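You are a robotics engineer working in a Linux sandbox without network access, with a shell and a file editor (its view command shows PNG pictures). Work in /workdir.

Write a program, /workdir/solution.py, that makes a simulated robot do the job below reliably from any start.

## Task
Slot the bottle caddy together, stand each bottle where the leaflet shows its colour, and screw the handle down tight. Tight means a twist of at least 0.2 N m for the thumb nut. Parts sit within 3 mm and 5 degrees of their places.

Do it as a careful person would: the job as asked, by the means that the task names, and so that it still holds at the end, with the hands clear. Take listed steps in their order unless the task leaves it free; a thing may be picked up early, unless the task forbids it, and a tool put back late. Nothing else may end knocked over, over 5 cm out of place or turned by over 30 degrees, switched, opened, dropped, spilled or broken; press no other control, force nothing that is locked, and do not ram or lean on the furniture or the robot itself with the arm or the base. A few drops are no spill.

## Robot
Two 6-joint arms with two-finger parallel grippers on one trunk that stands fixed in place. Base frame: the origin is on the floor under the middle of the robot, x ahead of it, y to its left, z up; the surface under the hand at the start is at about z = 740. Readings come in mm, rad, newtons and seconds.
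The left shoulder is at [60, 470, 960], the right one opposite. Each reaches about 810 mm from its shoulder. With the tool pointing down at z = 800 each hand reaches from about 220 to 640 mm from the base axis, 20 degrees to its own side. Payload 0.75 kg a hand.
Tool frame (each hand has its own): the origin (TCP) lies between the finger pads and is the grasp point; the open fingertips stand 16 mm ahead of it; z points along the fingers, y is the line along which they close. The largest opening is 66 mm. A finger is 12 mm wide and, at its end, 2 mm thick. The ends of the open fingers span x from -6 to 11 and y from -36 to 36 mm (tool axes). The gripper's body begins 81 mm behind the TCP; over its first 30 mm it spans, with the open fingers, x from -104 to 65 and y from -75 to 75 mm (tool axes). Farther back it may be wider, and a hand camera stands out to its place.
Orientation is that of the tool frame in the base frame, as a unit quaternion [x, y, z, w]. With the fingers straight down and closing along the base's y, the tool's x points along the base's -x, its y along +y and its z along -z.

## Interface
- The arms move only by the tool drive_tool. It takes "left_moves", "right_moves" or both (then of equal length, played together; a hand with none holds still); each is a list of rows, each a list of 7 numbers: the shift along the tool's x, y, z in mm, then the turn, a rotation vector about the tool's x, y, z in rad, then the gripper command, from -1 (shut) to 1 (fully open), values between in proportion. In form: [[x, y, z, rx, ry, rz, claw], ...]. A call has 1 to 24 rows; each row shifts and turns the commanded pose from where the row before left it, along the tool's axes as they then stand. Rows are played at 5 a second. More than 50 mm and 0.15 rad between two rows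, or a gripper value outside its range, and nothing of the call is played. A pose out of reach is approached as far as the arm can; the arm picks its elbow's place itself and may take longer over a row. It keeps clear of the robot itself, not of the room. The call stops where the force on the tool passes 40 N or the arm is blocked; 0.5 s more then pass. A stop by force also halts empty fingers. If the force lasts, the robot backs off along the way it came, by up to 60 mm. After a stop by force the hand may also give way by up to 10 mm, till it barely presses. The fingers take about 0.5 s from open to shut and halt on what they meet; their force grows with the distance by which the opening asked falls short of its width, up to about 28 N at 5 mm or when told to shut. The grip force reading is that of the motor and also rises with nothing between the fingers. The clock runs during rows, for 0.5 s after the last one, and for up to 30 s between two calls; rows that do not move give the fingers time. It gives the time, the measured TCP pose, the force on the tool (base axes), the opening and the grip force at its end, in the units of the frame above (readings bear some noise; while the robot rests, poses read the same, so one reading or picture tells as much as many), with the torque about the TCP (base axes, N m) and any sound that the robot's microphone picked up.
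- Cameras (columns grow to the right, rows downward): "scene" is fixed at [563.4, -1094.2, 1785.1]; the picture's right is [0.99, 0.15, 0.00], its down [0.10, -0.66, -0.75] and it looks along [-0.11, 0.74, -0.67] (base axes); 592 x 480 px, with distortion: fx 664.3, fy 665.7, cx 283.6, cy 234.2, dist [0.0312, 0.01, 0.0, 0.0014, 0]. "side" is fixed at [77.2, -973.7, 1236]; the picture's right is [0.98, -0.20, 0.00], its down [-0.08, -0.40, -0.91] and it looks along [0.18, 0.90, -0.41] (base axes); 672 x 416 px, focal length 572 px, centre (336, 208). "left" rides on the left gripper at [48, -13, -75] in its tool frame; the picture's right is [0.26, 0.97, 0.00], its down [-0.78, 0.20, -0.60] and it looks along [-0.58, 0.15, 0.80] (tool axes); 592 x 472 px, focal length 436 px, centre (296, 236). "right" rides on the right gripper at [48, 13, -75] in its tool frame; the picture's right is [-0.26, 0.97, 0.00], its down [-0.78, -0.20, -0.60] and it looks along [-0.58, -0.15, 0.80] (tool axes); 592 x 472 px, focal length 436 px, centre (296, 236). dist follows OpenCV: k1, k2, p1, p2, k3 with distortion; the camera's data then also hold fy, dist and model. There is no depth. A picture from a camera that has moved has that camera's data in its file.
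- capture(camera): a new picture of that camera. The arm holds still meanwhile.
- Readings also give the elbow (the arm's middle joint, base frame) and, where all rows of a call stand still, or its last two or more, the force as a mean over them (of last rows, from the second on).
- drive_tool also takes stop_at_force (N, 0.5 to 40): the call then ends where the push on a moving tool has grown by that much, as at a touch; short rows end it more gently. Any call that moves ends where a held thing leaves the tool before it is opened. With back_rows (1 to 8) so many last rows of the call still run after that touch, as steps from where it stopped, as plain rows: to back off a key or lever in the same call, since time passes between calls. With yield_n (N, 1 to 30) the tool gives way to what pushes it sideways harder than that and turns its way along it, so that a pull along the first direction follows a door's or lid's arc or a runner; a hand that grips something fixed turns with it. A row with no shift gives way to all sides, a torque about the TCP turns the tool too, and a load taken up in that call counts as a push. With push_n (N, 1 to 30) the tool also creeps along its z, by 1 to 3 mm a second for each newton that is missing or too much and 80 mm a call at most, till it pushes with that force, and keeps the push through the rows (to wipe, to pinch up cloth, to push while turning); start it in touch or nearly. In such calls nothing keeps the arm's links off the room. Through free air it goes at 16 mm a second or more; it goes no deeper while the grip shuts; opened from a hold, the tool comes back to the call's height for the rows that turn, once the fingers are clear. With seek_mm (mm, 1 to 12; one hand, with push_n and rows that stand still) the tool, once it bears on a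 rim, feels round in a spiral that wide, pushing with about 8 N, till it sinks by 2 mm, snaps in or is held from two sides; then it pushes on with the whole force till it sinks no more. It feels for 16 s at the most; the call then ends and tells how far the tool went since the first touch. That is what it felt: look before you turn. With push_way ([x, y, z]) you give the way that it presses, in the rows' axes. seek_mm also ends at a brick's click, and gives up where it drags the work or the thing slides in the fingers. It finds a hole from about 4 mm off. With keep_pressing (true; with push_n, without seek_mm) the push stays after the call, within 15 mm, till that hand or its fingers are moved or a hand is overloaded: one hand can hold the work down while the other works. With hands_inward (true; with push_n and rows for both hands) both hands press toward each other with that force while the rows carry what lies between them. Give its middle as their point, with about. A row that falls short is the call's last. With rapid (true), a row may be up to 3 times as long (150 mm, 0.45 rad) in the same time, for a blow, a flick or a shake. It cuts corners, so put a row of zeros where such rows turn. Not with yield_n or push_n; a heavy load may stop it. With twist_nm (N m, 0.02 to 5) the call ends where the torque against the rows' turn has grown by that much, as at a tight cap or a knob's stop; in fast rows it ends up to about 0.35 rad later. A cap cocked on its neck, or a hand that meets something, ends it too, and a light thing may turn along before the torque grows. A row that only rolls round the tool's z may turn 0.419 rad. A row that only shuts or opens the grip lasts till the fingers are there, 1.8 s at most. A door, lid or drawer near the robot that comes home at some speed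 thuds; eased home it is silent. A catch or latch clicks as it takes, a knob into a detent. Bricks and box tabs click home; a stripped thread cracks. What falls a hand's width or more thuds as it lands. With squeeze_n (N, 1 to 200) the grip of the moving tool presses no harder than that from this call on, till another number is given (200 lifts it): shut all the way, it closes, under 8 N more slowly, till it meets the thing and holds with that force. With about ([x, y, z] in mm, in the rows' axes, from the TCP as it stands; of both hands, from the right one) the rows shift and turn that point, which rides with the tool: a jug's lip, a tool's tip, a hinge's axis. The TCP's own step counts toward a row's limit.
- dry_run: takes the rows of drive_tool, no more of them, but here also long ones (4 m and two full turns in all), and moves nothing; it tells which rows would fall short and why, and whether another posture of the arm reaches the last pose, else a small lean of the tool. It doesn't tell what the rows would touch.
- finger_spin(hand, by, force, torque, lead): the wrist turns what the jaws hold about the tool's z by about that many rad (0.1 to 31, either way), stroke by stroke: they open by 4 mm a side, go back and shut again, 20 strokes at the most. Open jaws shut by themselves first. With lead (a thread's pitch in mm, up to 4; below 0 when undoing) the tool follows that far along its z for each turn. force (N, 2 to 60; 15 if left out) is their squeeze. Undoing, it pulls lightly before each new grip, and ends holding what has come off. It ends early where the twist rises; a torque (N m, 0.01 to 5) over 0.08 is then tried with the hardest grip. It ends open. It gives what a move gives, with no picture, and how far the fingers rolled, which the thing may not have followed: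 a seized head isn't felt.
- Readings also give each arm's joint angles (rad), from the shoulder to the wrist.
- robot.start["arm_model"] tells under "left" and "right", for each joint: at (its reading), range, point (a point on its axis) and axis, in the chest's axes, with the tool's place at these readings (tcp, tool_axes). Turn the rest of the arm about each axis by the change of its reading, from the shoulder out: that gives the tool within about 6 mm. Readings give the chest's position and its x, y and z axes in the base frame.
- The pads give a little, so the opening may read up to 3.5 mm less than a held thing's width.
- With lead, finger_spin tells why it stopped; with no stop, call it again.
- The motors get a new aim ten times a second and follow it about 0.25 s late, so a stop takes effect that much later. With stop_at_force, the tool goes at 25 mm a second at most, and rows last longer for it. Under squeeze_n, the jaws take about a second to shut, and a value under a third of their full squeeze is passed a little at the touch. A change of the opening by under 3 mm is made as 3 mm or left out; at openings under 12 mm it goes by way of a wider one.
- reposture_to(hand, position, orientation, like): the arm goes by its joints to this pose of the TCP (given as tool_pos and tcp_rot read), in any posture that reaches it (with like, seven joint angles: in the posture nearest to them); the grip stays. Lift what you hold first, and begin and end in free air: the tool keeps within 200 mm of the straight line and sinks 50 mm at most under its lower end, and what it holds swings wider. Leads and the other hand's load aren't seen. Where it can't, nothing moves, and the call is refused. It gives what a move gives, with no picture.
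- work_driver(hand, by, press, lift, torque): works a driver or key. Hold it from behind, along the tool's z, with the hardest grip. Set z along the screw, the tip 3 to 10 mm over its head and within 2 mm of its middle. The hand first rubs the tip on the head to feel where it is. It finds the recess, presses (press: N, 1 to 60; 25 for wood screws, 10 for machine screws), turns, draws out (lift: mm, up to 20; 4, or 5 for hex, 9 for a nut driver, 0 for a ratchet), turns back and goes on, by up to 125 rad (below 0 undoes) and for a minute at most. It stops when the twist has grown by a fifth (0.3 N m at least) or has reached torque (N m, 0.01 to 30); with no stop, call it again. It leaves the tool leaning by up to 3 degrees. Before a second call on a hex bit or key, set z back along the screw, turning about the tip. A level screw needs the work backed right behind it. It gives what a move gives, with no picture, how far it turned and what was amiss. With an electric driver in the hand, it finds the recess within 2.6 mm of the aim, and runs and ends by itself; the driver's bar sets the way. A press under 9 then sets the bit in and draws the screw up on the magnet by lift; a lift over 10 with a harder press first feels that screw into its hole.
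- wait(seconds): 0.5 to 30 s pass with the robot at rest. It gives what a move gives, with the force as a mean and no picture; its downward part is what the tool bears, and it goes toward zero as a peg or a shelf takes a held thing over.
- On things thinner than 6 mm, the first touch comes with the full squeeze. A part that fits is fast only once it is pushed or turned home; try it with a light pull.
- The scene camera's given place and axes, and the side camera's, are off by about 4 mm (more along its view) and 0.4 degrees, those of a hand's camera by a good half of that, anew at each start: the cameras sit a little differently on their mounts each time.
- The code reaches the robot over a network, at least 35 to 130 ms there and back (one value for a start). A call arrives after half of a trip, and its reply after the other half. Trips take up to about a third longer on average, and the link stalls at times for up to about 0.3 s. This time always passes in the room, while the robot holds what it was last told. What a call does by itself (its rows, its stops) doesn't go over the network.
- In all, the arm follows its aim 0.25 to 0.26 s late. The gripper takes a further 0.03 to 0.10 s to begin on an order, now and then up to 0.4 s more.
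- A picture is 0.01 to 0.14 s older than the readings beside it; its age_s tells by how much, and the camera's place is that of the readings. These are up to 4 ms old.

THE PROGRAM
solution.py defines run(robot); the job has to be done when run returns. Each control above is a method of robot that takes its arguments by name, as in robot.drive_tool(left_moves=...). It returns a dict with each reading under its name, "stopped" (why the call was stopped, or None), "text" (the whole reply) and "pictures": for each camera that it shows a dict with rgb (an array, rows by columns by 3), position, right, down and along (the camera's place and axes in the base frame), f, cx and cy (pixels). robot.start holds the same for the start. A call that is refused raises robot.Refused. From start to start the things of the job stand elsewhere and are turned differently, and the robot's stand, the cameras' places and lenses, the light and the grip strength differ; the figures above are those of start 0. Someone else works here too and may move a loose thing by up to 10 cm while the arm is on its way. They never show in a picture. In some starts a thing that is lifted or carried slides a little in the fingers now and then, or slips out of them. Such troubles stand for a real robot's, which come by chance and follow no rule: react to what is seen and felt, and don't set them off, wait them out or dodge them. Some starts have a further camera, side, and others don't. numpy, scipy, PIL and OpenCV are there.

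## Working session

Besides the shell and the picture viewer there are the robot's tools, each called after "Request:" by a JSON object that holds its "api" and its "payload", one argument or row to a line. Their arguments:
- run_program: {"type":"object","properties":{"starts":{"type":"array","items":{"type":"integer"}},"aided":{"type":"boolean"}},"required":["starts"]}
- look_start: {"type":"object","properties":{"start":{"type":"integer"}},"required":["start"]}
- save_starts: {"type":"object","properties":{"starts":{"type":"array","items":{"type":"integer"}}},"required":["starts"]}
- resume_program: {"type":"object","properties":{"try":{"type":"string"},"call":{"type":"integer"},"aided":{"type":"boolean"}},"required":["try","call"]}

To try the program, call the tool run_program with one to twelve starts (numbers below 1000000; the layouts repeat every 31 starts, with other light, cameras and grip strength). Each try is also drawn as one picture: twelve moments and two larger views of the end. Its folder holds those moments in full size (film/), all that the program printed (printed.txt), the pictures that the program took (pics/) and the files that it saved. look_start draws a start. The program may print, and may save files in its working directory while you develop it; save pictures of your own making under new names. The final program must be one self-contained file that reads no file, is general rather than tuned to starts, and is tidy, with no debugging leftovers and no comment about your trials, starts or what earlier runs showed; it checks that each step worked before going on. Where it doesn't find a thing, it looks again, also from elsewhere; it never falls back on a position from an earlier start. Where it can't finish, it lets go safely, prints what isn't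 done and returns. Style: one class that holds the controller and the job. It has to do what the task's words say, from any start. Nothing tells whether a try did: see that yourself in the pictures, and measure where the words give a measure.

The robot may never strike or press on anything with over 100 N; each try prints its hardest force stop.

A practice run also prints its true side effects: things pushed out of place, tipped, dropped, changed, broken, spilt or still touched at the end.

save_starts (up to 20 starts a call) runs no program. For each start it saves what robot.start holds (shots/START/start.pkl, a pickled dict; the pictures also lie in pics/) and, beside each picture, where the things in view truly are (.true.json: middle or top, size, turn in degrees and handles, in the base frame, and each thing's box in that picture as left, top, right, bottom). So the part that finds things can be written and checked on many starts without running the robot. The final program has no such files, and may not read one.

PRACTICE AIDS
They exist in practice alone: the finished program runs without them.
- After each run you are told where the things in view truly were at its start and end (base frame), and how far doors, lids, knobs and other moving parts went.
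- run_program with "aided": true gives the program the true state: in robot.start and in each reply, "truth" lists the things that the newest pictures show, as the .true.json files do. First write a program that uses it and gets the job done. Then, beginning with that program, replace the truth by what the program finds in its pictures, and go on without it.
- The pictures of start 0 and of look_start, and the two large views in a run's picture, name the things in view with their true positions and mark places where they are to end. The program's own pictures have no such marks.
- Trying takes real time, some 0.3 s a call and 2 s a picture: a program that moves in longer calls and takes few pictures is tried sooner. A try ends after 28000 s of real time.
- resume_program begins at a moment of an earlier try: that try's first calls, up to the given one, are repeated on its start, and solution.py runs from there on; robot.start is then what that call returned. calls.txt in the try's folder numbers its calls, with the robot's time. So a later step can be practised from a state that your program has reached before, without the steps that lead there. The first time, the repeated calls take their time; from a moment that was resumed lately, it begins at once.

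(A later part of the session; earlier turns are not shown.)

```bash
cd /workdir; cat src/e_looking.py src/f_motion.py
```

```text
    # ------------------------------------------------------------ looking

    def blank_view(self, hand, q):
        picture = self.robot.start["pictures"][hand]
        view = SimpleNamespace(hand=hand, q=q, size=picture["rgb"].shape[:2], focal=picture["f"],
                               centre=np.array([picture["cx"], picture["cy"]]) - 0.5, width=self.width(hand))
        view.mask = finger_mask(view, self.arms[hand].eye, view.width)
        view.parts = self.parts(OTHER[hand])
        return view

    def snap(self, hand):
        arm = self.arms[hand]
        picture = self.robot.capture(camera=hand)["pictures"][hand]
        view = self.blank_view(hand, inverse(shoulder(hand), self.camera_reading(picture) @ inv(arm.mount)))
        develop(view, picture["rgb"])
        tint(view, arm.cast)
        return view

    def camera(self, view):
        return self.tool(view.hand, view.q) @ self.arms[view.hand].eye

    def scenery(self, view, but=()):
        """All that may hide something in a view: shapes, their poses and a margin for each."""
        return ([(shape, at, 3.0) for shape, at in view.parts] + [(shape_of("room"), np.eye(4), 0.0)]
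                + [(thing.shape, self.where(thing), 0.0) for thing in self.known() if thing not in but])

    def compare(self, view, thing, extra=0.0, shape=None):
        """Matches a thing where the filter expects it, give or take extra, and leaves its estimate as it is."""
        self.drift_to(view.hand, view.q)
        if thing.parent == OTHER[view.hand]:
            self.drift_to(thing.parent, self.joints(thing.parent))
        at, sway, camera = self.where(thing), self.sway(thing), self.sway(view.hand, view.q)
        if thing.parent == view.hand:
            at, sway = self.tool(view.hand, view.q) @ thing.local, camera.copy()
            sway[:, thing.slot:thing.slot + 6] = adjoint(at)
        slot, back = self.arms[view.hand].slot, inv(self.camera(view))
        camera[:, slot + 12:slot + 18] = adjoint(self.camera(view))
        gain = inv(adjoint(at)) @ (sway - camera)
        but = [other for other in self.things if other is thing or (shape and other.parent is thing)]
        blockers = [(other, back @ place, margin) for other, place, margin in self.scenery(view, but)]
        result = match(view, shape or thing.shape, back @ at, gain @ self.covariance @ gain.T + extra, blockers, self.rng)
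        if result:
            result.gain, result.extra = gain, extra
        return result

    def see_fingers(self, view):
        """Finds how the camera really sits on the hand from the edges of both fingers."""
        arm = self.arms[view.hand]
        points = np.vstack([finger_shape(side).marks + [0, side * view.width / 2, 0] for side in (-1, 1)])
        ways = np.vstack([finger_shape(side).mark_ways for side in (-1, 1)])

        def sampler(at):
            inside = (np.abs(project(view, carry(at, points)) - view.centre) < view.centre - 6).all(1)
            return points[inside], unit(np.cross(ways, points - inv(at)[:3, 3]))[inside]
        gain = np.zeros((6, len(self.covariance)))
        gain[:, arm.slot + 12:arm.slot + 18] = -adjoint(arm.eye)
        result = match(view, finger_shape(1), inv(arm.eye), gain @ self.covariance @ gain.T, [], self.rng, sampler)
        if result and result.fit > 0.55:
            result.gain = gain
            self.absorb(result, np.array([0.6, 0.2, 0.4, 0.003, 0.003, 0.003]))
            view.mask = finger_mask(view, arm.eye, view.width)

    def play(self, thing):
        """The covariance by which a thing may shift unseen."""
        if thing.parent in HANDS:
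            gain = adjoint(inv(thing.local))
            return gain @ GRIPPED @ gain.T
        return SLOTTED if thing.parent and thing.kind not in ROUND else upright(thing.kind, 3, 0.03)

    def study(self, view, thing):
        """Updates the filter with a thing's match in a view, and tells whether it was seen."""
        best, least = self.compare(view, thing), 0.42
        if best is None:
            return False
        for scale in (1, 3):
            if best.count > 40 and best.fit < (0.75 if thing.parent in HANDS else 0.55):
                wider = self.compare(view, thing, scale ** 2 * self.play(thing))
                if wider and wider.count > 40 and wider.merit > best.merit + 0.04 + 0.02 * scale:
                    best, least = wider, 0.46 + 0.02 * scale
        if best.fit < least or best.colour < 0.3:
            thing.misses += best.count > 40
            return False
        self.loosen(thing, best.extra)
        thing.misses = 0
        for _ in range(4):
            self.absorb(best)
            best = norm(best.step * IN_MM) > 2.5 and self.compare(view, thing)
            if not best or best.fit < 0.42:
                break
        return True

    def look(self, hand):
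        """Takes a picture, learns from all that it shows, and gives the things that were seen."""
        view = self.snap(hand)
        things = sorted(self.known(*HANDLING, "stand"), key=lambda thing: (thing.parent != hand, -thing.shape.radius))
        view.seen = [thing for thing in things if self.study(view, thing)]
        return view

    def find(self, thing, views):
        """Searches some views for a thing that stands anywhere on the table."""
        riders = [(other.shape, other.local) for other in self.things if other.parent is thing is self.stand]
        shape = joined([*riders, (thing.shape, np.eye(4))]) if riders else None
        thing.lost, options, matches = True, [], []
        for view in views:
            camera = self.camera(view)
            rest = unclaimed(view, camera, self.scenery(view))
            options += [(score, view, at) for score, at in guesses(rest, camera, shape or thing.shape, self.rng)]
        spread, others = upright(thing.kind, min(20, 0.2 * thing.shape.radius), 0.15), self.obstacles()
        for _, view, at in sorted(options, key=lambda option: -option[0])[:12]:
            self.anchor(thing, None, at, spread)
            result = self.compare(view, thing, shape=shape)
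            if (result and result.fit > 0.45 and result.colour > 0.45 and result.count > 0.25 * len(thing.shape.points)
                    and clearance([(thing.shape, at @ step_pose(result.step))], others, 0) > -6):
                matches.append((result.merit + 0.05 * np.log(result.count), result, view, at))
        for _, result, first, at in sorted(matches, key=lambda found: -found[0])[:3]:
            self.anchor(thing, None, at, spread)
            self.absorb(result)
            if sum(self.vote(view, thing, shape) for view in (first, *views)) > 0:
                return True
        thing.lost = True
        return False

    def vote(self, view, thing, shape):
        """1 if a view shows a newly found thing, which it then places better; -1 if it should and doesn't."""
        result = self.compare(view, thing, shape=shape)
        if not result or result.count < max(40, 0.15 * len(thing.shape.points)):
            return 0
        if result.fit < 0.42 or result.colour < 0.3:
            return -1
        self.absorb(result)
        return 1

    def read_leaflet(self, views):
        for view in views:
            found = self.leaflet.lost and leaflet_dots(view, self.camera(view))
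            if found:
                self.anchor(self.leaflet, None, found[0], 0)
                self.cells = found[1]

    def interpret(self, views):
        """Checks what is known against the views of a survey, and searches them for what is not."""
        for kind in ("frame", "leaflet", "stand", *BOARDS, *reversed(BOTTLES), "handle", "nut"):
            if kind == "leaflet":
                self.read_leaflet(views)
                continue
            for thing in self.known(kind):
                thing.misses = 0
                if not any([self.study(view, thing) for view in views]) and thing.misses and thing.parent is None:
                    thing.lost = True
            for thing in self.things:
                if thing.kind == kind and thing.lost and kind not in BOARDS:
                    self.find(thing, views)

    def survey(self):
        """Looks over the whole table with both hands, and again from other places while something is missing."""
        views = []
        for outlooks in OUTLOOKS:
            for hand in sorted(HANDS, key=lambda hand: -self.tool(hand)[0, 3]):
                self.rest(OTHER[hand])
                for x, y, z, yaw, lean in outlooks:
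                    self.travel(hand, pose(x, SIDE[hand] * y, z) @ pointing(SIDE[hand] * yaw * DEG, lean * DEG))
                    views.append(self.snap(hand))
                if self.table is None:
                    self.calibrate(hand, [view for view in views if view.hand == hand])
            self.interpret(views)
            if len(self.known()) == len(self.things):
                self.table = self.table if self.table is not None else self.table_outline(views)
                return
        raise RuntimeError("can't find: " + ", ".join(thing.kind for thing in self.things if thing.lost))

    def calibrate(self, hand, views):
        arm = self.arms[hand]
        arm.cast = table_cast(views).astype(np.float32)
        for view in views:
            tint(view, arm.cast)
            self.see_fingers(view)

    def table_outline(self, views):
        """The half planes of the area that is surely table."""
        feet = [carry(self.where(thing), thing.shape.corners[thing.shape.corners[:, 2] < 12]) for thing in self.known()]
        return ConvexHull(np.vstack(feet)[:, :2]).equations

    # ------------------------------------------------------------ moving

    def drive(self, hand, aims, **options):
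        """Plays commanded poses as rows, and tells whether all of them were played."""
        arm, rows = self.arms[hand], []
        for aim in aims:
            step = step_between(arm.aim, aim)
            for left in range(int(max(norm(step[:3]) / 49, norm(step[3:]) / 0.147)) + 1, 0, -1):
                step = step_between(arm.aim, aim) / left
                step = np.r_[step[:3].round(1), step[3:].round(4)]
                arm.aim = arm.aim @ step_pose(step)
                rows.append([*step.tolist(), arm.claw])
        for first in range(0, len(rows), 24):
            self.reading = self.robot.drive_tool(**{f"{hand}_moves": rows[first:first + 24]}, **options)
            if self.reading["stopped"] or "out of reach" in self.reading["text"]:
                self.take_over(hand)
                return False
        return True

    def take_over(self, hand):
        """Goes on from where the arm is, after a call that left its commanded pose in doubt."""
        arm = self.arms[hand]
        arm.goal, arm.way, arm.synced = self.joints(hand), np.zeros(6), False
        arm.aim = forward(shoulder(hand), arm.goal)

    def synchronise(self, hand):
        """Makes the commanded pose known again, by sending the arm to where it is."""
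        arm, q = self.arms[hand], self.joints(hand)
        aim = forward(shoulder(hand), q - arm.lag + lead(q, 0, np.zeros(3)))
        self.reading = self.robot.reposture_to(
            hand=hand, position=aim[:3, 3].tolist(), orientation=Rotation.from_matrix(aim[:3, :3]).as_quat().tolist(),
            like=list(self.reading[f"{hand}_joint angles"]))
        arm.aim, arm.goal, arm.way, arm.synced = aim, q, np.zeros(6), True

    def follow(self, hand, path, push=None, **options):
        """Leads an arm along true joint angles, allowing for its sag and its joints' friction.

        With push, the force that the tool is to exert, the move is taken to be in contact.
        """
        arm, aims = self.arms[hand], []
        for q in path:
            q = q - self.error(hand, q)
            arm.way, arm.goal = np.clip(arm.way + (q - arm.goal) / 0.003, -1, 1), q
            aims.append(forward(shoulder(hand), q - arm.lag + lead(q, arm.way, np.zeros(3) if push is None else push)))
        done = self.drive(hand, aims + aims[-1:], **options)
        if done and push is None:
            arm.lag = np.clip(arm.lag + 0.5 * (self.joints(hand) - arm.goal), -0.04, 0.04)
        return done

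    def move(self, hand, target, step=15.0, push=None, **options):
        """Takes the tool along a straight line, by about step in each row."""
        arm = self.arms[hand]
        start = self.tool(hand, arm.goal)
        change = step_between(start, target)
        parts = eased(max(norm(change[:3]), 300 * norm(change[3:])) / step)
        return self.follow(hand, [inverse(arm.root, blend(start, target, part)) for part in parts], push, **options)

    def set_claw(self, hand, width):
        arm, claw = self.arms[hand], 2 * width / OPENING - 1
        if arm.claw != claw:
            arm.claw = claw
            self.drive(hand, [arm.aim] * 2)

    def obstacles(self, but=()):
        return [(shape_of("room"), np.eye(4), 0)] + [(thing.shape, self.where(thing), 0) for thing in self.known()
                                                     if thing.parent not in HANDS and thing not in but]

    def room(self, hand, q, obstacles, enough):
        """The clearance of an arm and its load at true joint angles, up to enough."""
        arm = self.arms[hand]
        parts = arm_parts(hand, arm.root, q, self.width(hand))[1:]
        if arm.held:
            parts.append((arm.held.shape, parts[-1][1] @ arm.held.local))
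        return clearance(parts, obstacles, enough)

    def waypoints(self, hand, start, goal):
        """Postures above the direct way and nearer to the shoulder, through which a route may lead."""
        arm, nodes = self.arms[hand], []
        for part in (0, 0.5, 1):
            tool = forward(arm.root, start + part * (goal - start))
            if arm.held and arm.held.kind in BOTTLES:
                tool[:3, :3] = (pose(yaw=heading(tool @ arm.held.local)) @ inv(arm.held.local))[:3, :3]
            inward = unit((arm.root - tool)[:2, 3])
            for rise, back in product((0, 45, 100, 170, 260), (0, 40, 100, 190)):
                nodes.append(inverse(arm.root, pose(*back * inward, rise) @ tool))
        return [q for q in nodes if slack(q) > 0.03]

    def route(self, hand, goal):
        """Postures between which straight moves of the joints lead to the goal, clear of all things."""
        arm = self.arms[hand]
        start = self.true_joints(hand, arm.goal)
        obstacles = [(shape_of("table"), np.eye(4), 230 if self.table is None else 0), *self.obstacles(),
                     *((shape, at, 18) for shape, at in self.parts(OTHER[hand]))]
        ends = [(forward(arm.root, q)[:3, 3], self.room(hand, q, obstacles, 30)) for q in (start, goal)]
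        bottle = arm.held and arm.held.kind in BOTTLES
        slant = bottle and max(tilt(forward(arm.root, q) @ arm.held.local) for q in (start, goal)) + 8 * DEG

        def clear(q):
            tool = forward(arm.root, q)
            if bottle and tilt(tool @ arm.held.local) > slant:
                return False
            need = min(22, *(gap - 3 + 0.1 * norm(tool[:3, 3] - place) for place, gap in ends))
            return self.room(hand, q, obstacles, need) >= need

        def passable(first, second):
            count = int(self.span(hand, first, second) / 14) + 2
            return all(clear(first + (second - first) * k / count) for k in self.rng.permutation(count - 1) + 1)
        if ends[1][1] < 0 or slack(goal) < -0.05:
            return None
        if passable(start, goal):
            return [start, goal]
        nodes = [start, goal, *filter(clear, self.waypoints(hand, start, goal))]
        costs = np.array([[norm((first - second) * [5, 5, 4, 2, 2, 1]) + 1 for first in nodes] for second in nodes])
        checked = set()
        while len(checked) < 400:
            before, path = dijkstra(costs, indices=1, return_predecessors=True)[1], [0]
            while path[-1] not in (1, -9999):
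                path.append(before[path[-1]])
            if path[-1] != 1:
                break
            for edge in set(zip(path, path[1:])) - checked:
                checked.add(edge)
                if not passable(nodes[edge[0]], nodes[edge[1]]):
                    costs[edge] = costs[edge[::-1]] = np.inf
                    break
            else:
                return [nodes[index] for index in path]
        return None

    def span(self, hand, first, second):
        """About how far the hand goes between two postures, its turn included."""
        tools = [forward(self.arms[hand].root, first + part * (second - first)) for part in (0, 0.5, 1)]
        steps = [step_between(*pair) for pair in zip(tools, tools[1:])]
        return sum(max(norm(step[:3]), 300 * norm(step[3:])) for step in steps)

    def travel(self, hand, target):
        """Takes the tool to a pose through free air."""
        arm = self.arms[hand]
        if not arm.synced:
            self.synchronise(hand)
        path = self.route(hand, inverse(arm.root, target))
        if path is None:
            raise RuntimeError(f"the {hand} arm finds no clear way")
        for first, second in zip(path, path[1:]):
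            parts = eased(self.span(hand, first, second) / (28 if arm.held else 42))
            if not self.follow(hand, [first + part * (second - first) for part in parts]):
                raise RuntimeError(f"the {hand} arm was stopped on its way")

    def rest(self, hand):
        target = pose(250, 450 * SIDE[hand], 1100) @ pointing(0)
        if norm(step_between(self.tool(hand), target) * IN_MM) > 40:
            self.travel(hand, target)

    def vantages(self, hand, sights, beside=(), distances=(240, 320, 400)):
        """Tool poses from which a camera learns most about things at given poses, the best first."""
        arm, view, options = self.arms[hand], self.blank_view(hand, None), []
        view.parts += beside
        obstacles = [(shape_of("table"), np.eye(4), 20), *self.obstacles(), *((shape, at, 18) for shape, at in view.parts)]
        sights = [(thing.shape, at, self.scenery(view, [thing])) for thing, at in sights]
        target = carry(sights[0][1], sights[0][0].middle)
        for yaw, lean, away in product(range(0, 360, 15), (-20, 0, 20, 40), distances):
            tool = pointing(yaw * DEG, lean * DEG)
            eye = tool @ arm.eye
            tool[:3, 3] = target - away * (eye[:3, 2] - 0.15 * eye[:3, 1]) - eye[:3, 3]
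            q, back = inverse(arm.root, tool), inv(tool @ arm.eye)
            if slack(q) > 0.15 and self.room(hand, q, obstacles, 30) >= 30:
                doubt = 0.1 * awkwardness(q)
                for shape, at, scenery in sights:
                    blockers = [(other, back @ place, margin) for other, place, margin in scenery]
                    gain = in_picture(view, *edge_samples(view, shape, back @ at, blockers), back @ at)[2] / IN_MM
                    doubt += np.trace(inv(0.03 * gain.T @ gain + np.eye(6) / 9))
                options.append((doubt, tool))
        return [tool for _, tool in sorted(options, key=lambda option: option[0])]

    def face(self, hand, sights, **options):
        """Takes a free hand to where it sees some things well, and tells whether there is such a place."""
        self.set_claw(hand, OPENING)
        for tool in self.vantages(hand, sights, **options)[:4]:
            if self.route(hand, inverse(self.arms[hand].root, tool)):
                self.travel(hand, tool)
                return True
        return False
```

```bash
cd /workdir; cat src/g_choosing.py src/h_job.py
```

```text
    # ------------------------------------------------------------ choosing grips and places

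    def make_seats(self):
        """The places in the caddy, in the leaflet's order."""
        cells = [pose(x, y, FLOOR) for y in (CELL / 2, -CELL / 2) for x in (-CELL, 0, CELL)]
        places = {"middle": [pose(z=FLOOR)], "side": [pose(0, side * CELL, FLOOR) for side in (-1, 1)],
                  "cross": [pose(side * CELL / 2, 0, FLOOR, np.pi / 2) for side in (-1, 1)],
                  **{kind: [cell for cell, shown in zip(cells, self.cells) if shown == paint]
                     for kind, paint in BOTTLES.items()},
                  "handle": [pose(z=WALL_TOP)],
                  "nut": [pose(end * STUD_X, 0, WALL_TOP + HANDLE_HEIGHT) for end in (-1, 1)]}
        seats, parts = [], [(self.frame.shape, np.eye(4), 0)]
        for kind in places:
            for local in places[kind]:
                others = parts + [(shape_of(kind), at, 0) for at in places[kind] if at is not local]
                seats.append(seat_for(kind, self.frame, local, HANDLING[kind].entry, HANDLING[kind].stops))
                seats[-1].costs = seats[-1].costs + crampedness(kind, local, others)
            parts += [(shape_of(kind), at, 0) for at in places[kind]]
        return seats

    def loose(self, *kinds):
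        return [thing for thing in self.known(*kinds) if all(seat.thing is not thing for seat in self.seats)]

    def ease(self, kind, places, rise, costs=0):
        """The least strain, with further costs for each grip and turn, at some poses for each hand and grip."""
        return np.stack([(efforts(self.arms[hand].root, kind, places, rise) + costs).min(2) for hand in HANDS], 1)

    def stance(self, hand, kind, tool, rise, taking, obstacles, limit):
        """What it costs, up to limit, to take a thing or let it go at a tool pose, with rise above that."""
        how, root = HANDLING[kind], self.arms[hand].root
        stages = [(tool, how.opening), (tool @ pose(z=-how.back) if taking else raised(tool, RETREAT), how.opening),
                  (raised(tool, rise / 2), how.width), (raised(tool, rise), how.width)]
        postures = [inverse(root, at) for at, _ in stages]
        cost, gap = strain(root, tool[:3, 3] - HAND * tool[:3, 2], rise) + max(map(awkwardness, postures)), 25
        for q, (_, width) in zip(postures, stages):
            if cost + tightness(gap) < limit:
                gap = clearance(arm_parts(hand, root, q, width)[1:], obstacles, gap)
        return cost + tightness(gap)

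    def best_turn(self, hand, thing, grip, seat, limit):
        """The cost, if under limit, and the turn of the best way to take a thing or to put it in a seat."""
        at, rise = (self.where(seat), seat.entry) if seat else (self.where(thing), HANDLING[thing.kind].lift)
        best, turns, obstacles = None, grips(thing.kind).turns, self.obstacles([thing])
        tools = at @ turns @ grip
        strains = strain(self.arms[hand].root, tools[:, :3, 3] - HAND * tools[:, :3, 2], rise)
        for index in np.argsort(strains):
            if strains[index] < limit:
                cost = self.stance(hand, thing.kind, tools[index], rise, not seat, obstacles, limit)
                if cost < limit:
                    best, limit = turns[index], cost - 0.1
        return (np.inf, None) if best is None else (limit + 0.1, best)

    def choose(self, things, seat, limit=30.0):
        """The best thing, hand and grip for a seat, or None."""
        kind, best, options = seat.kind, None, []
        lift, costs = HANDLING[kind].lift, grips(kind).costs
        there = self.ease(kind, self.where(seat), seat.entry, seat.costs)[0]
        for thing in things:
            bounds = there + self.ease(kind, self.where(thing), lift)[0]
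            options += [(bound, thing, *index) for index, bound in np.ndenumerate(bounds)]
        for bound, thing, side, index in sorted(options, key=lambda option: option[0]):
            if bound < limit:
                hand, grip = HANDS[side], grips(kind).tools[index]
                taking, turn = self.best_turn(hand, thing, grip, None, limit - there[side, index])
                setting, end = self.best_turn(hand, thing, grip, seat, limit - costs[index] - taking)
                if end is not None:
                    limit = costs[index] + taking + setting
                    best = SimpleNamespace(thing=thing, hand=hand, grip=turn @ grip, turn=end @ inv(turn), cost=limit)
        return best

    def overhang(self, points):
        """How far points lie outside the area that is surely table."""
        return (points[..., :2] @ self.table[:, :2].T + self.table[:, 2]).max(-1)

    def spots(self, thing, keep_out):
        """Free places on the table for a thing, and what their crowding and distance cost."""
        at = self.where(thing)
        places = (np.arange(200, 720, 20)[:, None] + 1j * np.arange(-600, 600, 20)).ravel()
        places = level_poses(places, np.full(len(places), np.exp(1j * heading(at))))
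        feet = thing.shape.corners @ pose(yaw=heading(at))[:3, :3].T + places[:, None, :3, 3]
        places = places[self.overhang(feet).max(1) < 0]
        obstacles = self.obstacles([thing]) + keep_out
        gaps = np.array([clearance([(thing.shape, place)], obstacles, 80) for place in places])
        costs = ((80 - gaps) / 25) ** 2 + norm(places[:, :3, 3] - at[:3, 3], axis=1) / 250
        places, costs = list(places[gaps > 15]), list(costs[gaps > 15])
        if thing.kind == "nut" and not self.open_seats("handle"):
            places += [self.where(self.frame) @ pose(x, 0, WALL_TOP + HANDLE_HEIGHT) for x in range(-70, 71, 35)]
            costs += [6.0] * 5
        return np.array(places), np.array(costs)

    def choose_spot(self, thing, seats, keep_out=()):
        """A free place to which a thing can be taken, and from there best to one of some seats."""
        kind, lift = thing.kind, HANDLING[thing.kind].lift
        places, costs = self.spots(thing, list(keep_out))
        if not len(places):
            return None, None
        there = self.ease(kind, places, lift)
        costs += (there + grips(kind).costs + self.ease(kind, self.where(thing), lift)).min((1, 2))
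        onward = [there + self.ease(kind, self.where(seat), seat.entry, seat.costs) for seat in seats]
        costs += np.min(onward, (0, 2, 3)).clip(0, 40)
        for _ in range(8):
            seat = seat_for(kind, None, places[costs.argmin()], lift, (12, 0))
            plan = self.choose([thing], seat)
            if plan:
                return plan, seat
            costs[norm(places[:, :3, 3] - seat.local[:3, 3], axis=1) < 30] += 100
        return None, None

    def workplace_costs(self, frames):
        """What the rest of the job would cost with the frame at each of some poses."""
        total = 0
        for kind in HANDLING:
            seats, things = self.open_seats(kind), self.loose(kind)
            if seats:
                there = np.array([self.ease(kind, frames @ seat.local, seat.entry, seat.costs) for seat in seats])
                here = self.ease(kind, [self.where(thing) for thing in things], HANDLING[kind].lift)
                here -= here.min((1, 2), keepdims=True)
                costs = (there + here[:, None, None]).min((3, 4))
                if kind not in BOARDS:
                    costs = np.minimum(costs, 6 + there.min((2, 3)))
                total += np.min([costs[order, range(len(seats))].sum(0)
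                                 for order in permutations(range(len(things)), len(seats))], 0)
        return total

    def berth_gaps(self, things, frames):
        """The distance from some things to the frame at each of some poses."""
        points = np.vstack([carry(self.where(thing), thing.shape.feelers[::4]) for thing in things])
        local = (points[points[:, 2] < TABLE + 200, :2] - frames[..., None, :2, 3]) @ frames[..., :2, :2]
        return norm((np.abs(local) - [117, 82]).clip(0), axis=-1).min(-1)

    def brink_costs(self, frames):
        feet = np.c_[box(-100, 100, -65, 65, 0, 0)[:4], np.ones(4)]
        return self.overhang(feet @ frames.swapaxes(-1, -2)).max(-1).clip(0)

    def site_costs(self, frames):
        """What it costs to leave the frame at each of some poses."""
        fixed = self.berth_gaps(self.loose("stand", "leaflet", *BOARDS), frames)
        costs = self.workplace_costs(frames) + self.brink_costs(frames) + ((50 - fixed).clip(0) / 12) ** 2
        for thing in self.loose(*ROUND, "handle"):
            costs += (6 if thing.kind == "handle" else 1.5) * (self.berth_gaps([thing], frames) < ELBOW_ROOM)
        return costs

    def drag_costs(self, paths, ends):
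        """What it costs to drag the frame along each of some paths by the given end."""
        walls = np.where(ends[:, None, None] > 0, wall(1), wall(-1))
        costs = (self.ease("frame", paths[:, 0] @ walls, 0) + self.ease("frame", paths[:, -1] @ walls, 0)) / 2
        costs = 3 + (costs + grips("frame").costs / 2).min((1, 2)) + self.brink_costs(paths[:, 1:]).max(1)
        for things in (self.loose("stand", "leaflet", *BOARDS), *zip(self.loose(*ROUND, "handle"))):
            gaps = self.berth_gaps(things, paths[:, ::2])
            lack = (np.minimum(gaps[:, 0] - 3, 25) - gaps.min(1)).clip(0)
            costs += np.minimum(2 * lack, 1.5 if things[0].kind in ROUND else 6 if len(things) == 1 else 100)
        return costs

    def drag_plans(self):
        """Series of up to four drags, each an end and a path, that leave the frame in a better place."""
        places, ways = np.meshgrid(np.arange(300, 580, 20)[:, None] + 1j * np.arange(-120, 200, 20),
                                   np.exp(1j * np.arange(0, 180, 15) * DEG))
        goals = level_poses(places.ravel(), ways.ravel())
        worth = self.site_costs(goals)
        goals, worth = goals[np.argsort(worth)[:60]], np.sort(worth)[:60]
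        pulls = np.outer((25, 50, 85, 130, 180), np.exp(1j * np.arange(0, 360, 20) * DEG)).ravel()
        ends, pulls = np.repeat((-1, 1), len(pulls)), np.tile(pulls, 2)
        start = pose(*self.where(self.frame)[:2, 3], TABLE, heading(self.where(self.frame)))
        beam, plans, stay = [(0.0, start, [])], [], self.site_costs(start[None])[0]
        for _ in range(4):
            options = []
            for spent, frame, drags in beam:
                paths = dragged(np.tile(frame, (len(ends), 1, 1)), ends, pulls)
                costs = spent + np.abs(pulls) / 100 + self.drag_costs(paths, ends)
                off, turned = (paths[:, -1, None] - goals)[..., :2, 3], (paths[:, -1, None, :2, 0] * goals[:, :2, 1]).sum(2)
                hopes = costs + (worth + norm(off, axis=2) / 15 + 12 * np.abs(np.arcsin(turned.clip(-1, 1)))).min(1)
                options += [(hopes[k], costs[k], [*drags, (ends[k], paths[k])]) for k in np.argsort(hopes)[:40]]
            options.sort(key=lambda option: option[0])
            totals = self.site_costs(np.array([drags[-1][1][-1] for _, _, drags in options]))
            plans += [(total + spent, drags) for total, (_, spent, drags) in zip(totals, options) if total + spent < stay - 3]
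            beam = [(spent, drags[-1][1][-1], drags) for _, spent, drags in options[:12] if spent + worth[0] < stay - 6]
            if not beam:
                break
        return [drags for _, drags in sorted(plans, key=lambda plan: plan[0])]

    def choose_drag(self, end, path, but):
        """The best hand and grip, in the frame's own axes, for a drag, or None."""
        best, limit, obstacles = None, 25.0, self.obstacles([self.frame, *but])
        for hand, turn, index in product(HANDS, grips("frame").turns, np.argsort(grips("frame").costs)):
            grip, cost = wall(end) @ turn @ grips("frame").tools[index], grips("frame").costs[index]
            for at in path[::4]:
                cost += self.stance(hand, "frame", at @ grip, 0, True, obstacles, 2 * (limit - cost)) / 2
            if cost < limit:
                best, limit = (hand, grip), cost
        return best

    # ------------------------------------------------------------ handling things

    def reparent(self, thing, parent, spread):
        self.anchor(thing, parent, (inv(self.where(parent)) if parent else np.eye(4)) @ self.where(thing), spread)

    def relocate(self, thing, view):
        """Finds a thing that is not where it was thought to be."""
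        thing = self.stand if thing.parent is self.stand else thing
        last, views = self.where(thing), [view]
        if self.face(view.hand, [(thing, last)], distances=(420, 500)):
            views.append(self.snap(view.hand))
        if not self.find(thing, views):
            self.survey()

    def take_hold(self, hand, thing, grip):
        """Shuts the fingers on a thing, with a look at it first. False if it has moved or escaped them."""
        how = HANDLING[thing.kind]
        self.rest(OTHER[hand])
        self.set_claw(hand, how.opening)
        expected = self.where(thing) @ grip
        self.travel(hand, expected @ pose(z=-how.back))
        self.loosen(thing, 0.2 * self.play(thing))
        view = self.look(hand)
        if thing not in view.seen:
            self.relocate(thing, view)
            return False
        if norm(step_between(expected, self.where(thing) @ grip) * IN_MM) > 4:
            self.move(hand, self.where(thing) @ grip @ pose(z=13 - how.back))
            self.look(hand)
        if self.move(hand, self.where(thing) @ grip, 10):
            self.set_claw(hand, 0)
            if self.holds(hand, thing):
                return True
        self.let_go(hand, thing.kind)
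        return False

    def holds(self, hand, thing):
        return -4.5 < self.width(hand) - HANDLING[thing.kind].width < 3

    def let_go(self, hand, kind):
        """Opens the fingers and lifts them clear."""
        self.arms[hand].held = None
        self.set_claw(hand, HANDLING[kind].opening)
        tool = self.tool(hand)
        self.move(hand, tool @ pose(z=-HANDLING[kind].back) if kind == "frame" else raised(tool, RETREAT), 10)

    def pick(self, plan):
        hand, thing = plan.hand, plan.thing
        if not self.take_hold(hand, thing, plan.grip):
            return False
        thing.home = seat_for(thing.kind, thing.parent, thing.local, HANDLING[thing.kind].lift,
                              (24, 6, 0) if thing.kind in BOARDS else (12, 0))
        self.anchor(thing, hand, inv(plan.grip), 0)
        self.loosen(thing, self.play(thing))
        self.arms[hand].held = thing
        self.move(hand, raised(self.tool(hand, self.arms[hand].goal), HANDLING[thing.kind].lift), 10)
        self.check_load(hand)
        return True

    def check_load(self, hand):
        arm = self.arms[hand]
        if not self.holds(hand, arm.held):
            thing, arm.held = arm.held, None
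            self.reparent(thing, None, 0)
            thing.lost = True
            raise RuntimeError(f"the {thing.kind} slipped out of the {hand} hand")

    def misfit(self, thing, at):
        """How far a thing's lower ends lie beside and above those of a pose, at the most."""
        ends = np.outer((-1, 1), (0 if thing.shape.round else thing.shape.high[0], 0, 0))
        misses = [carry(inv(at @ turn) @ self.where(thing), ends) - ends for turn in (np.eye(4), pose(yaw=np.pi))]
        miss = min(misses, key=norm)
        return norm(miss[:, :2], axis=1).max(), miss[:, 2].max()

    def watch(self, hand, hands):
        """Looks at a held thing, which may have shifted in the fingers, with some hands."""
        self.check_load(hand)
        self.loosen(self.arms[hand].held, 0.3 * self.play(self.arms[hand].held))
        self.loosen(self.frame, upright("frame", 0.3, 0.003) * np.diag([1, 1, 0, 0, 0, 1]))
        for each in hands:
            self.look(each)

    def lower(self, hand, seat, turn, hands):
        """Takes a held thing down from stop to stop, and back up by one where it catches on something."""
        thing, index, tries = self.arms[hand].held, 0, 0
        while index < len(seat.stops):
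            height = seat.stops[index]
            target = raised(self.where(seat) @ turn, height or -3) @ inv(thing.local)
            self.move(hand, target, 8, push=np.zeros(3) if index else None)
            self.watch(hand, hands)
            beside, above = self.misfit(thing, raised(self.where(seat), height))
            if (above < (5 if height else 2.5)) if index else (beside < 2 or tries % 4 == 3):
                index += 1
            else:
                index, tries = max(index - 1, 0), tries + 1
            if tries > 16:
                raise RuntimeError(f"the {thing.kind} does not go into its place")

    def deliver(self, hand, seat, turn):
        """Carries a held thing to a seat and leaves it there; in the caddy the other hand watches."""
        thing, hands = self.arms[hand].held, [hand]
        self.watch(hand, hands)
        self.travel(hand, raised(self.where(seat) @ turn, seat.entry) @ inv(thing.local))
        if seat.parent is self.frame:
            at, root = self.where(seat) @ turn, self.arms[hand].root
            beside = arm_parts(hand, root, inverse(root, at @ inv(thing.local)), self.width(hand))
            sights = [(thing, raised(at, seat.stops[0])), (thing, at), (self.frame, self.where(self.frame))]
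            if self.face(OTHER[hand], sights, beside=beside):
                hands.insert(0, OTHER[hand])
            self.watch(hand, hands)
        self.lower(hand, seat, turn, hands)
        if thing.kind == "nut" and seat.parent:
            self.screw(hand, seat, turn, hands)
        else:
            at = self.where(seat) @ turn
            at[:2, 3] = self.where(thing)[:2, 3]
            self.anchor(thing, None, at, 0)
        self.reparent(thing, seat.parent, 0)
        self.loosen(thing, 0.5 * self.play(thing))
        self.let_go(hand, thing.kind)
        return any([thing in self.look(each).seen for each in hands])

    def screw(self, hand, seat, turn, hands):
        raise RuntimeError("screw")

    def park(self, thing, seats, keep_out=()):
        """Moves a thing to a free place on the table; a bottle that bars the way to it goes first."""
        for _ in range(4):
            plan, spot = self.choose_spot(thing, seats, keep_out)
            if plan is None:
                near = {norm(self.where(other)[:2, 3] - self.where(thing)[:2, 3]): other
                        for other in self.loose(*BOTTLES) if other is not thing}
                if thing.kind in BOTTLES or min(near, default=np.inf) > 150:
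                    break
                around = (thing.shape, self.where(thing), 70)
                self.park(near[min(near)], self.open_seats(near[min(near)].kind), [*keep_out, around])
            elif self.pick(plan):
                self.deliver(plan.hand, spot, plan.turn)
                return
        raise RuntimeError(f"can't move the {thing.kind} aside")

    def open_seats(self, kind):
        return [seat for seat in self.seats if seat.kind == kind and seat.thing is None]

    def in_the_way(self, frames):
        """The zone that the frame needs on its way through some poses and at the last, and the things in it."""
        zone = [(shape_of("berth"), at, 25) for at in frames[:-1]] + [(shape_of("berth"), frames[-1], ELBOW_ROOM + 10)]
        gaps = [(thing, self.berth_gaps([thing], frames)) for thing in self.loose(*BOTTLES) + self.loose("handle", "nut")]
        return zone, [thing for thing, gap in gaps if gap.min() < min(gap[0] - 3, 25) or gap[-1] < ELBOW_ROOM]

    def drag(self, hand, grip, path):
        """Pulls the frame along by one wall, then looks where it has got to."""
        if not self.take_hold(hand, self.frame, grip):
            return
        arm, tools = self.arms[hand], self.where(self.frame) @ inv(path[0]) @ path @ grip
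        self.follow(hand, [inverse(arm.root, tool) for tool in tools], 4 * unit((tools[-1] - tools[0])[:3, 3]))
        arm.goal, arm.way = self.joints(hand), np.zeros(6)
        self.follow(hand, [self.true_joints(hand)], np.zeros(3))
        at = self.tool(hand) @ inv(grip)
        self.anchor(self.frame, None, pose(*at[:2, 3], TABLE, heading(at)), upright("frame", 8, 0.08))
        self.let_go(hand, "frame")
        self.look(hand)
        if self.face(hand, [(self.frame, self.where(self.frame))], distances=(340, 420)):
            view = self.look(hand)
            if self.frame not in view.seen:
                self.relocate(self.frame, view)

    def make_workplace(self):
        """Brings the frame to where the arms reach all of its seats, and clears the table round it."""
        for _ in range(6):
            for drags in self.drag_plans()[:25]:
                zone, things = self.in_the_way(np.vstack([path[::2] for _, path in drags]))
                hold = self.choose_drag(*drags[0], things)
                if hold:
                    for thing in things:
                        self.park(thing, self.open_seats(thing.kind), zone)
                    self.drag(*hold, drags[0][1])
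                    break
            else:
                break
        zone, things = self.in_the_way(self.where(self.frame)[None])
        for thing in things:
            if thing.kind in BOTTLES:
                self.park(thing, self.open_seats(thing.kind), zone)

    def fill(self, seat):
        """One attempt to get a part into a seat, by way of the table where no hand can do it alone."""
        things = self.loose(seat.kind)
        plan = self.choose(things, seat)
        if plan is None:
            if seat.kind in BOARDS:
                raise RuntimeError(f"no hand can take a {seat.kind} board to its place")
            thing = min(things, key=lambda thing: norm(self.where(thing)[:2, 3] - self.where(seat)[:2, 3]))
            self.park(thing, [seat], [(shape_of("berth"), self.where(self.frame), 45)])
        elif self.pick(plan) and self.deliver(plan.hand, seat, plan.turn):
            beside, above = self.misfit(plan.thing, self.where(seat))
            if beside < 2.5 and above < 2:
                seat.thing = plan.thing

    def work(self):
        self.survey()
        self.seats = self.make_seats()
        self.make_workplace()
        for kind in HANDLING:
            for _ in range(10):
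                seats = self.open_seats(kind)
                if seats:
                    self.fill(max(seats, key=lambda seat: self.where(seat)[0, 3]))
            if self.open_seats(kind):
                raise RuntimeError(f"the {kind} is not in its place")
        for hand in HANDS:
            self.rest(hand)


def run(robot):
    Caddy(robot).work()
```

```bash
cd /workdir; cat dev/dbg.py dev/m_survey.py dev/mk.py; for s in 40 42 43 44 46 51 41 45; do echo $s $(stat -c '%y' runs/015_start$s/log.txt | cut -c12-19) $(grep -c FIND runs/015_start$s/log.txt) $(tail -1 runs/015_start$s/log.txt) $(cat runs/015_start$s/printed.txt); done
```

```text
import pickle, io, time, zlib, base64, traceback
np.set_printoptions(precision=1, suppress=True, linewidth=200, legacy='1.25')
KINDS = ("frame", "stand", "leaflet", *BOARDS, *BOTTLES, "handle", "nut")
class Pk(pickle.Pickler):
    def persistent_id(s, o):
        if isinstance(o, SimpleNamespace) and hasattr(o, 'planes'): return [k for k in KINDS if shape_of(k) is o][0]
class Un(pickle.Unpickler):
    def persistent_load(s, k): return shape_of(k)
def freeze(c):
    b = io.BytesIO(); d = {k: v for k, v in vars(c).items() if k in ('rng', 'covariance', 'arms', 'things', 'frame', 'stand', 'leaflet', 'cells', 'table', 'seats', 'optics')}
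    d['reading'] = {k: v for k, v in c.reading.items() if k not in ('pictures', 'arm_model', 'truth')}
    Pk(b).dump(d); return zlib.compress(b.getvalue())
def thaw(c, b): vars(c).update(Un(io.BytesIO(zlib.decompress(b))).load())
class Spy:
    def __init__(s, robot):
        s.robot, s.start, s.Refused, s.n, s.out, s.pic, s.truth = robot, robot.start, robot.Refused, 0, open('log.txt', 'w'), None, None
    def say(s, *a): print(f'[{s.n}]', *a, file=s.out, flush=True)
    def __getattr__(s, name):
        def call(**k):
            r = getattr(s.robot, name)(**k); s.n += 1
            if name == 'capture': s.pic = r['pictures'][k['camera']]; s.truth = r.get('truth')
            else:
                h = k.get('hand') or ('left' if 'left_moves' in k else 'right')
                extra = [l for l in r['text'].split('\n') if not l.startswith(('left_', 'right_', 't:', 'chest'))]
                s.say('   ', name[:6], h[0], len(k.get(h + '_moves', [])), {a: b for a, b in k.items() if a not in ('left_moves', 'right_moves', 'hand', 'position', 'orientation', 'like')} or '',
                      f"t{r['t']:.0f}", np.array(r[h + '_tool_pos']), 'F', np.array(r[h + '_contact_force']), 'Mz', r[h + '_moment'][2], 'w', r[h + '_width'], 'STOP ' + str(r['stopped']) if r['stopped'] else '', ' | '.join(extra)[:400])
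            return r
        return call
class Debug(Caddy):
    def __init__(s, robot):
        Caddy.__init__(s, Spy(robot)); s.say = s.robot.say; s.looks = open('looks.pkl', 'wb'); s.count = 0; s.notes = []
        pickle.dump({k: v for k, v in robot.start.items() if k != 'pictures'} | {'pictures': {h: {**p, 'rgb': p['rgb'][:, :, :0]} for h, p in robot.start['pictures'].items() if h in HANDS}}, s.looks)
    def snap(s, hand):
        state = freeze(s); v = Caddy.snap(s, hand); p = s.robot.pic
        pickle.dump(dict(hand=hand, call=s.robot.n, state=state, truth=s.robot.truth, pic={**p, 'rgb': cv2.imencode('.png', p['rgb'])[1]}), s.looks); s.looks.flush()
        v.number = s.count; s.count += 1; return v
    def look(s, hand):
        before = {t.slot: s.where(t) for t in s.known()}; s.notes = []; v = Caddy.look(s, hand); held = [a.held for a in s.arms.values() if a.held]
        s.say(f'  look#{v.number} {hand[0]}', ' '.join(s.notes), '| moved', [f"{t.kind[:3]}{step_between(before[t.slot], s.where(t)) * IN_MM}" for t in s.known() if t.slot in before and (t in held or norm(step_between(before[t.slot], s.where(t)) * IN_MM) > 2.5)]); return v
    def compare(s, v, t, *a, **k):
        r = Caddy.compare(s, v, t, *a, **k)
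        if r and (s.last is None or r.fit > s.last.fit): s.last = r
        return r
    last = None
    def study(s, v, t):
        s.last = None; ok = Caddy.study(s, v, t)
        if s.last and (s.last.count > 40 or ok): s.notes.append(f"{'' if ok else '!'}{t.kind[:3]}{100 * s.last.fit:.0f}/{100 * s.last.colour:.0f}")
        return ok
    def misfit(s, t, at):
        r = Caddy.misfit(s, t, at); s.say('  misfit', t.kind, f'h{at[2, 3] - 740:.0f}', np.array(r), f'tilt {tilt(s.where(t)) / DEG:.1f}'); return r
def traced(name):
    def method(s, *a, **k):
        def show(x):
            if hasattr(x, 'grip'): return f"{x.thing.kind}{x.thing.slot} {x.hand} lean{np.degrees(np.arcsin(np.clip(norm(x.grip[:2, 2]), 0, 1))):.0f} cost{x.cost:.0f} at{s.where(x.thing)[:2, 3]}"
            if hasattr(x, 'kind'): return f"{x.kind}{s.where(x)[:3, 3] if x.local is not None else ''}"
            return x if isinstance(x, str) else ''
        s.say(name.upper(), *map(show, a))
        if name in ('fill', 'park', 'drag', 'screw', 'deliver', 'make_workplace', 'hook'): open(f'state_{s.robot.n}_{name}.bin', 'wb').write(freeze(s))
        try: r = getattr(Caddy, name)(s, *a, **k)
        except RuntimeError as e: s.say(name, 'RAISED', e); raise
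        if r is not None: s.say(name, '->', r)
        return r
    if hasattr(Caddy, name): setattr(Debug, name, method)
for name in ('survey', 'fill', 'park', 'pick', 'deliver', 'drag', 'relocate', 'find', 'screw', 'make_workplace', 'hook', 'recover'): traced(name)
def run(robot):
    c = Debug(robot); t0 = time.process_time()
    try: MAIN(c)
    except Exception: print(traceback.format_exc()[-700:]); c.say(traceback.format_exc())
    finally:
        open('state_end.bin', 'wb').write(freeze(c)); print('calls', c.robot.n, 'looks', c.count, 'cpu', round(time.process_time() - t0))
MAIN = lambda c: c.work()
MAIN = lambda c: c.survey()
"""mk.py [extra.py ...]: builds solution.py from src plus dev extras"""
import os,sys
src=''.join(open('/workdir/src/'+f).read() for f in sorted(os.listdir('/workdir/src')) if f.endswith('.py'))
for f in sys.argv[1:]: src+='\n\n'+open('/workdir/dev/'+f).read()
compile(src,'solution','exec');open('/workdir/solution.py','w').write(src);print(len(src.splitlines()),'lines')
40 14:07:09 9 [32] FIND handle
42 14:05:09 2 [32] FIND stand
43 14:04:44 2 [32] FIND stand
44 14:05:14 2 [32] FIND stand
46 14:05:38 5 [32] FIND bitter
51 14:06:10 3 [32] FIND ginger
41 14:08:31 11 [32] find -> True calls 32 looks 14 cpu 37
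45 14:08:17 11 [32] find -> True calls 32 looks 14 cpu 36
```

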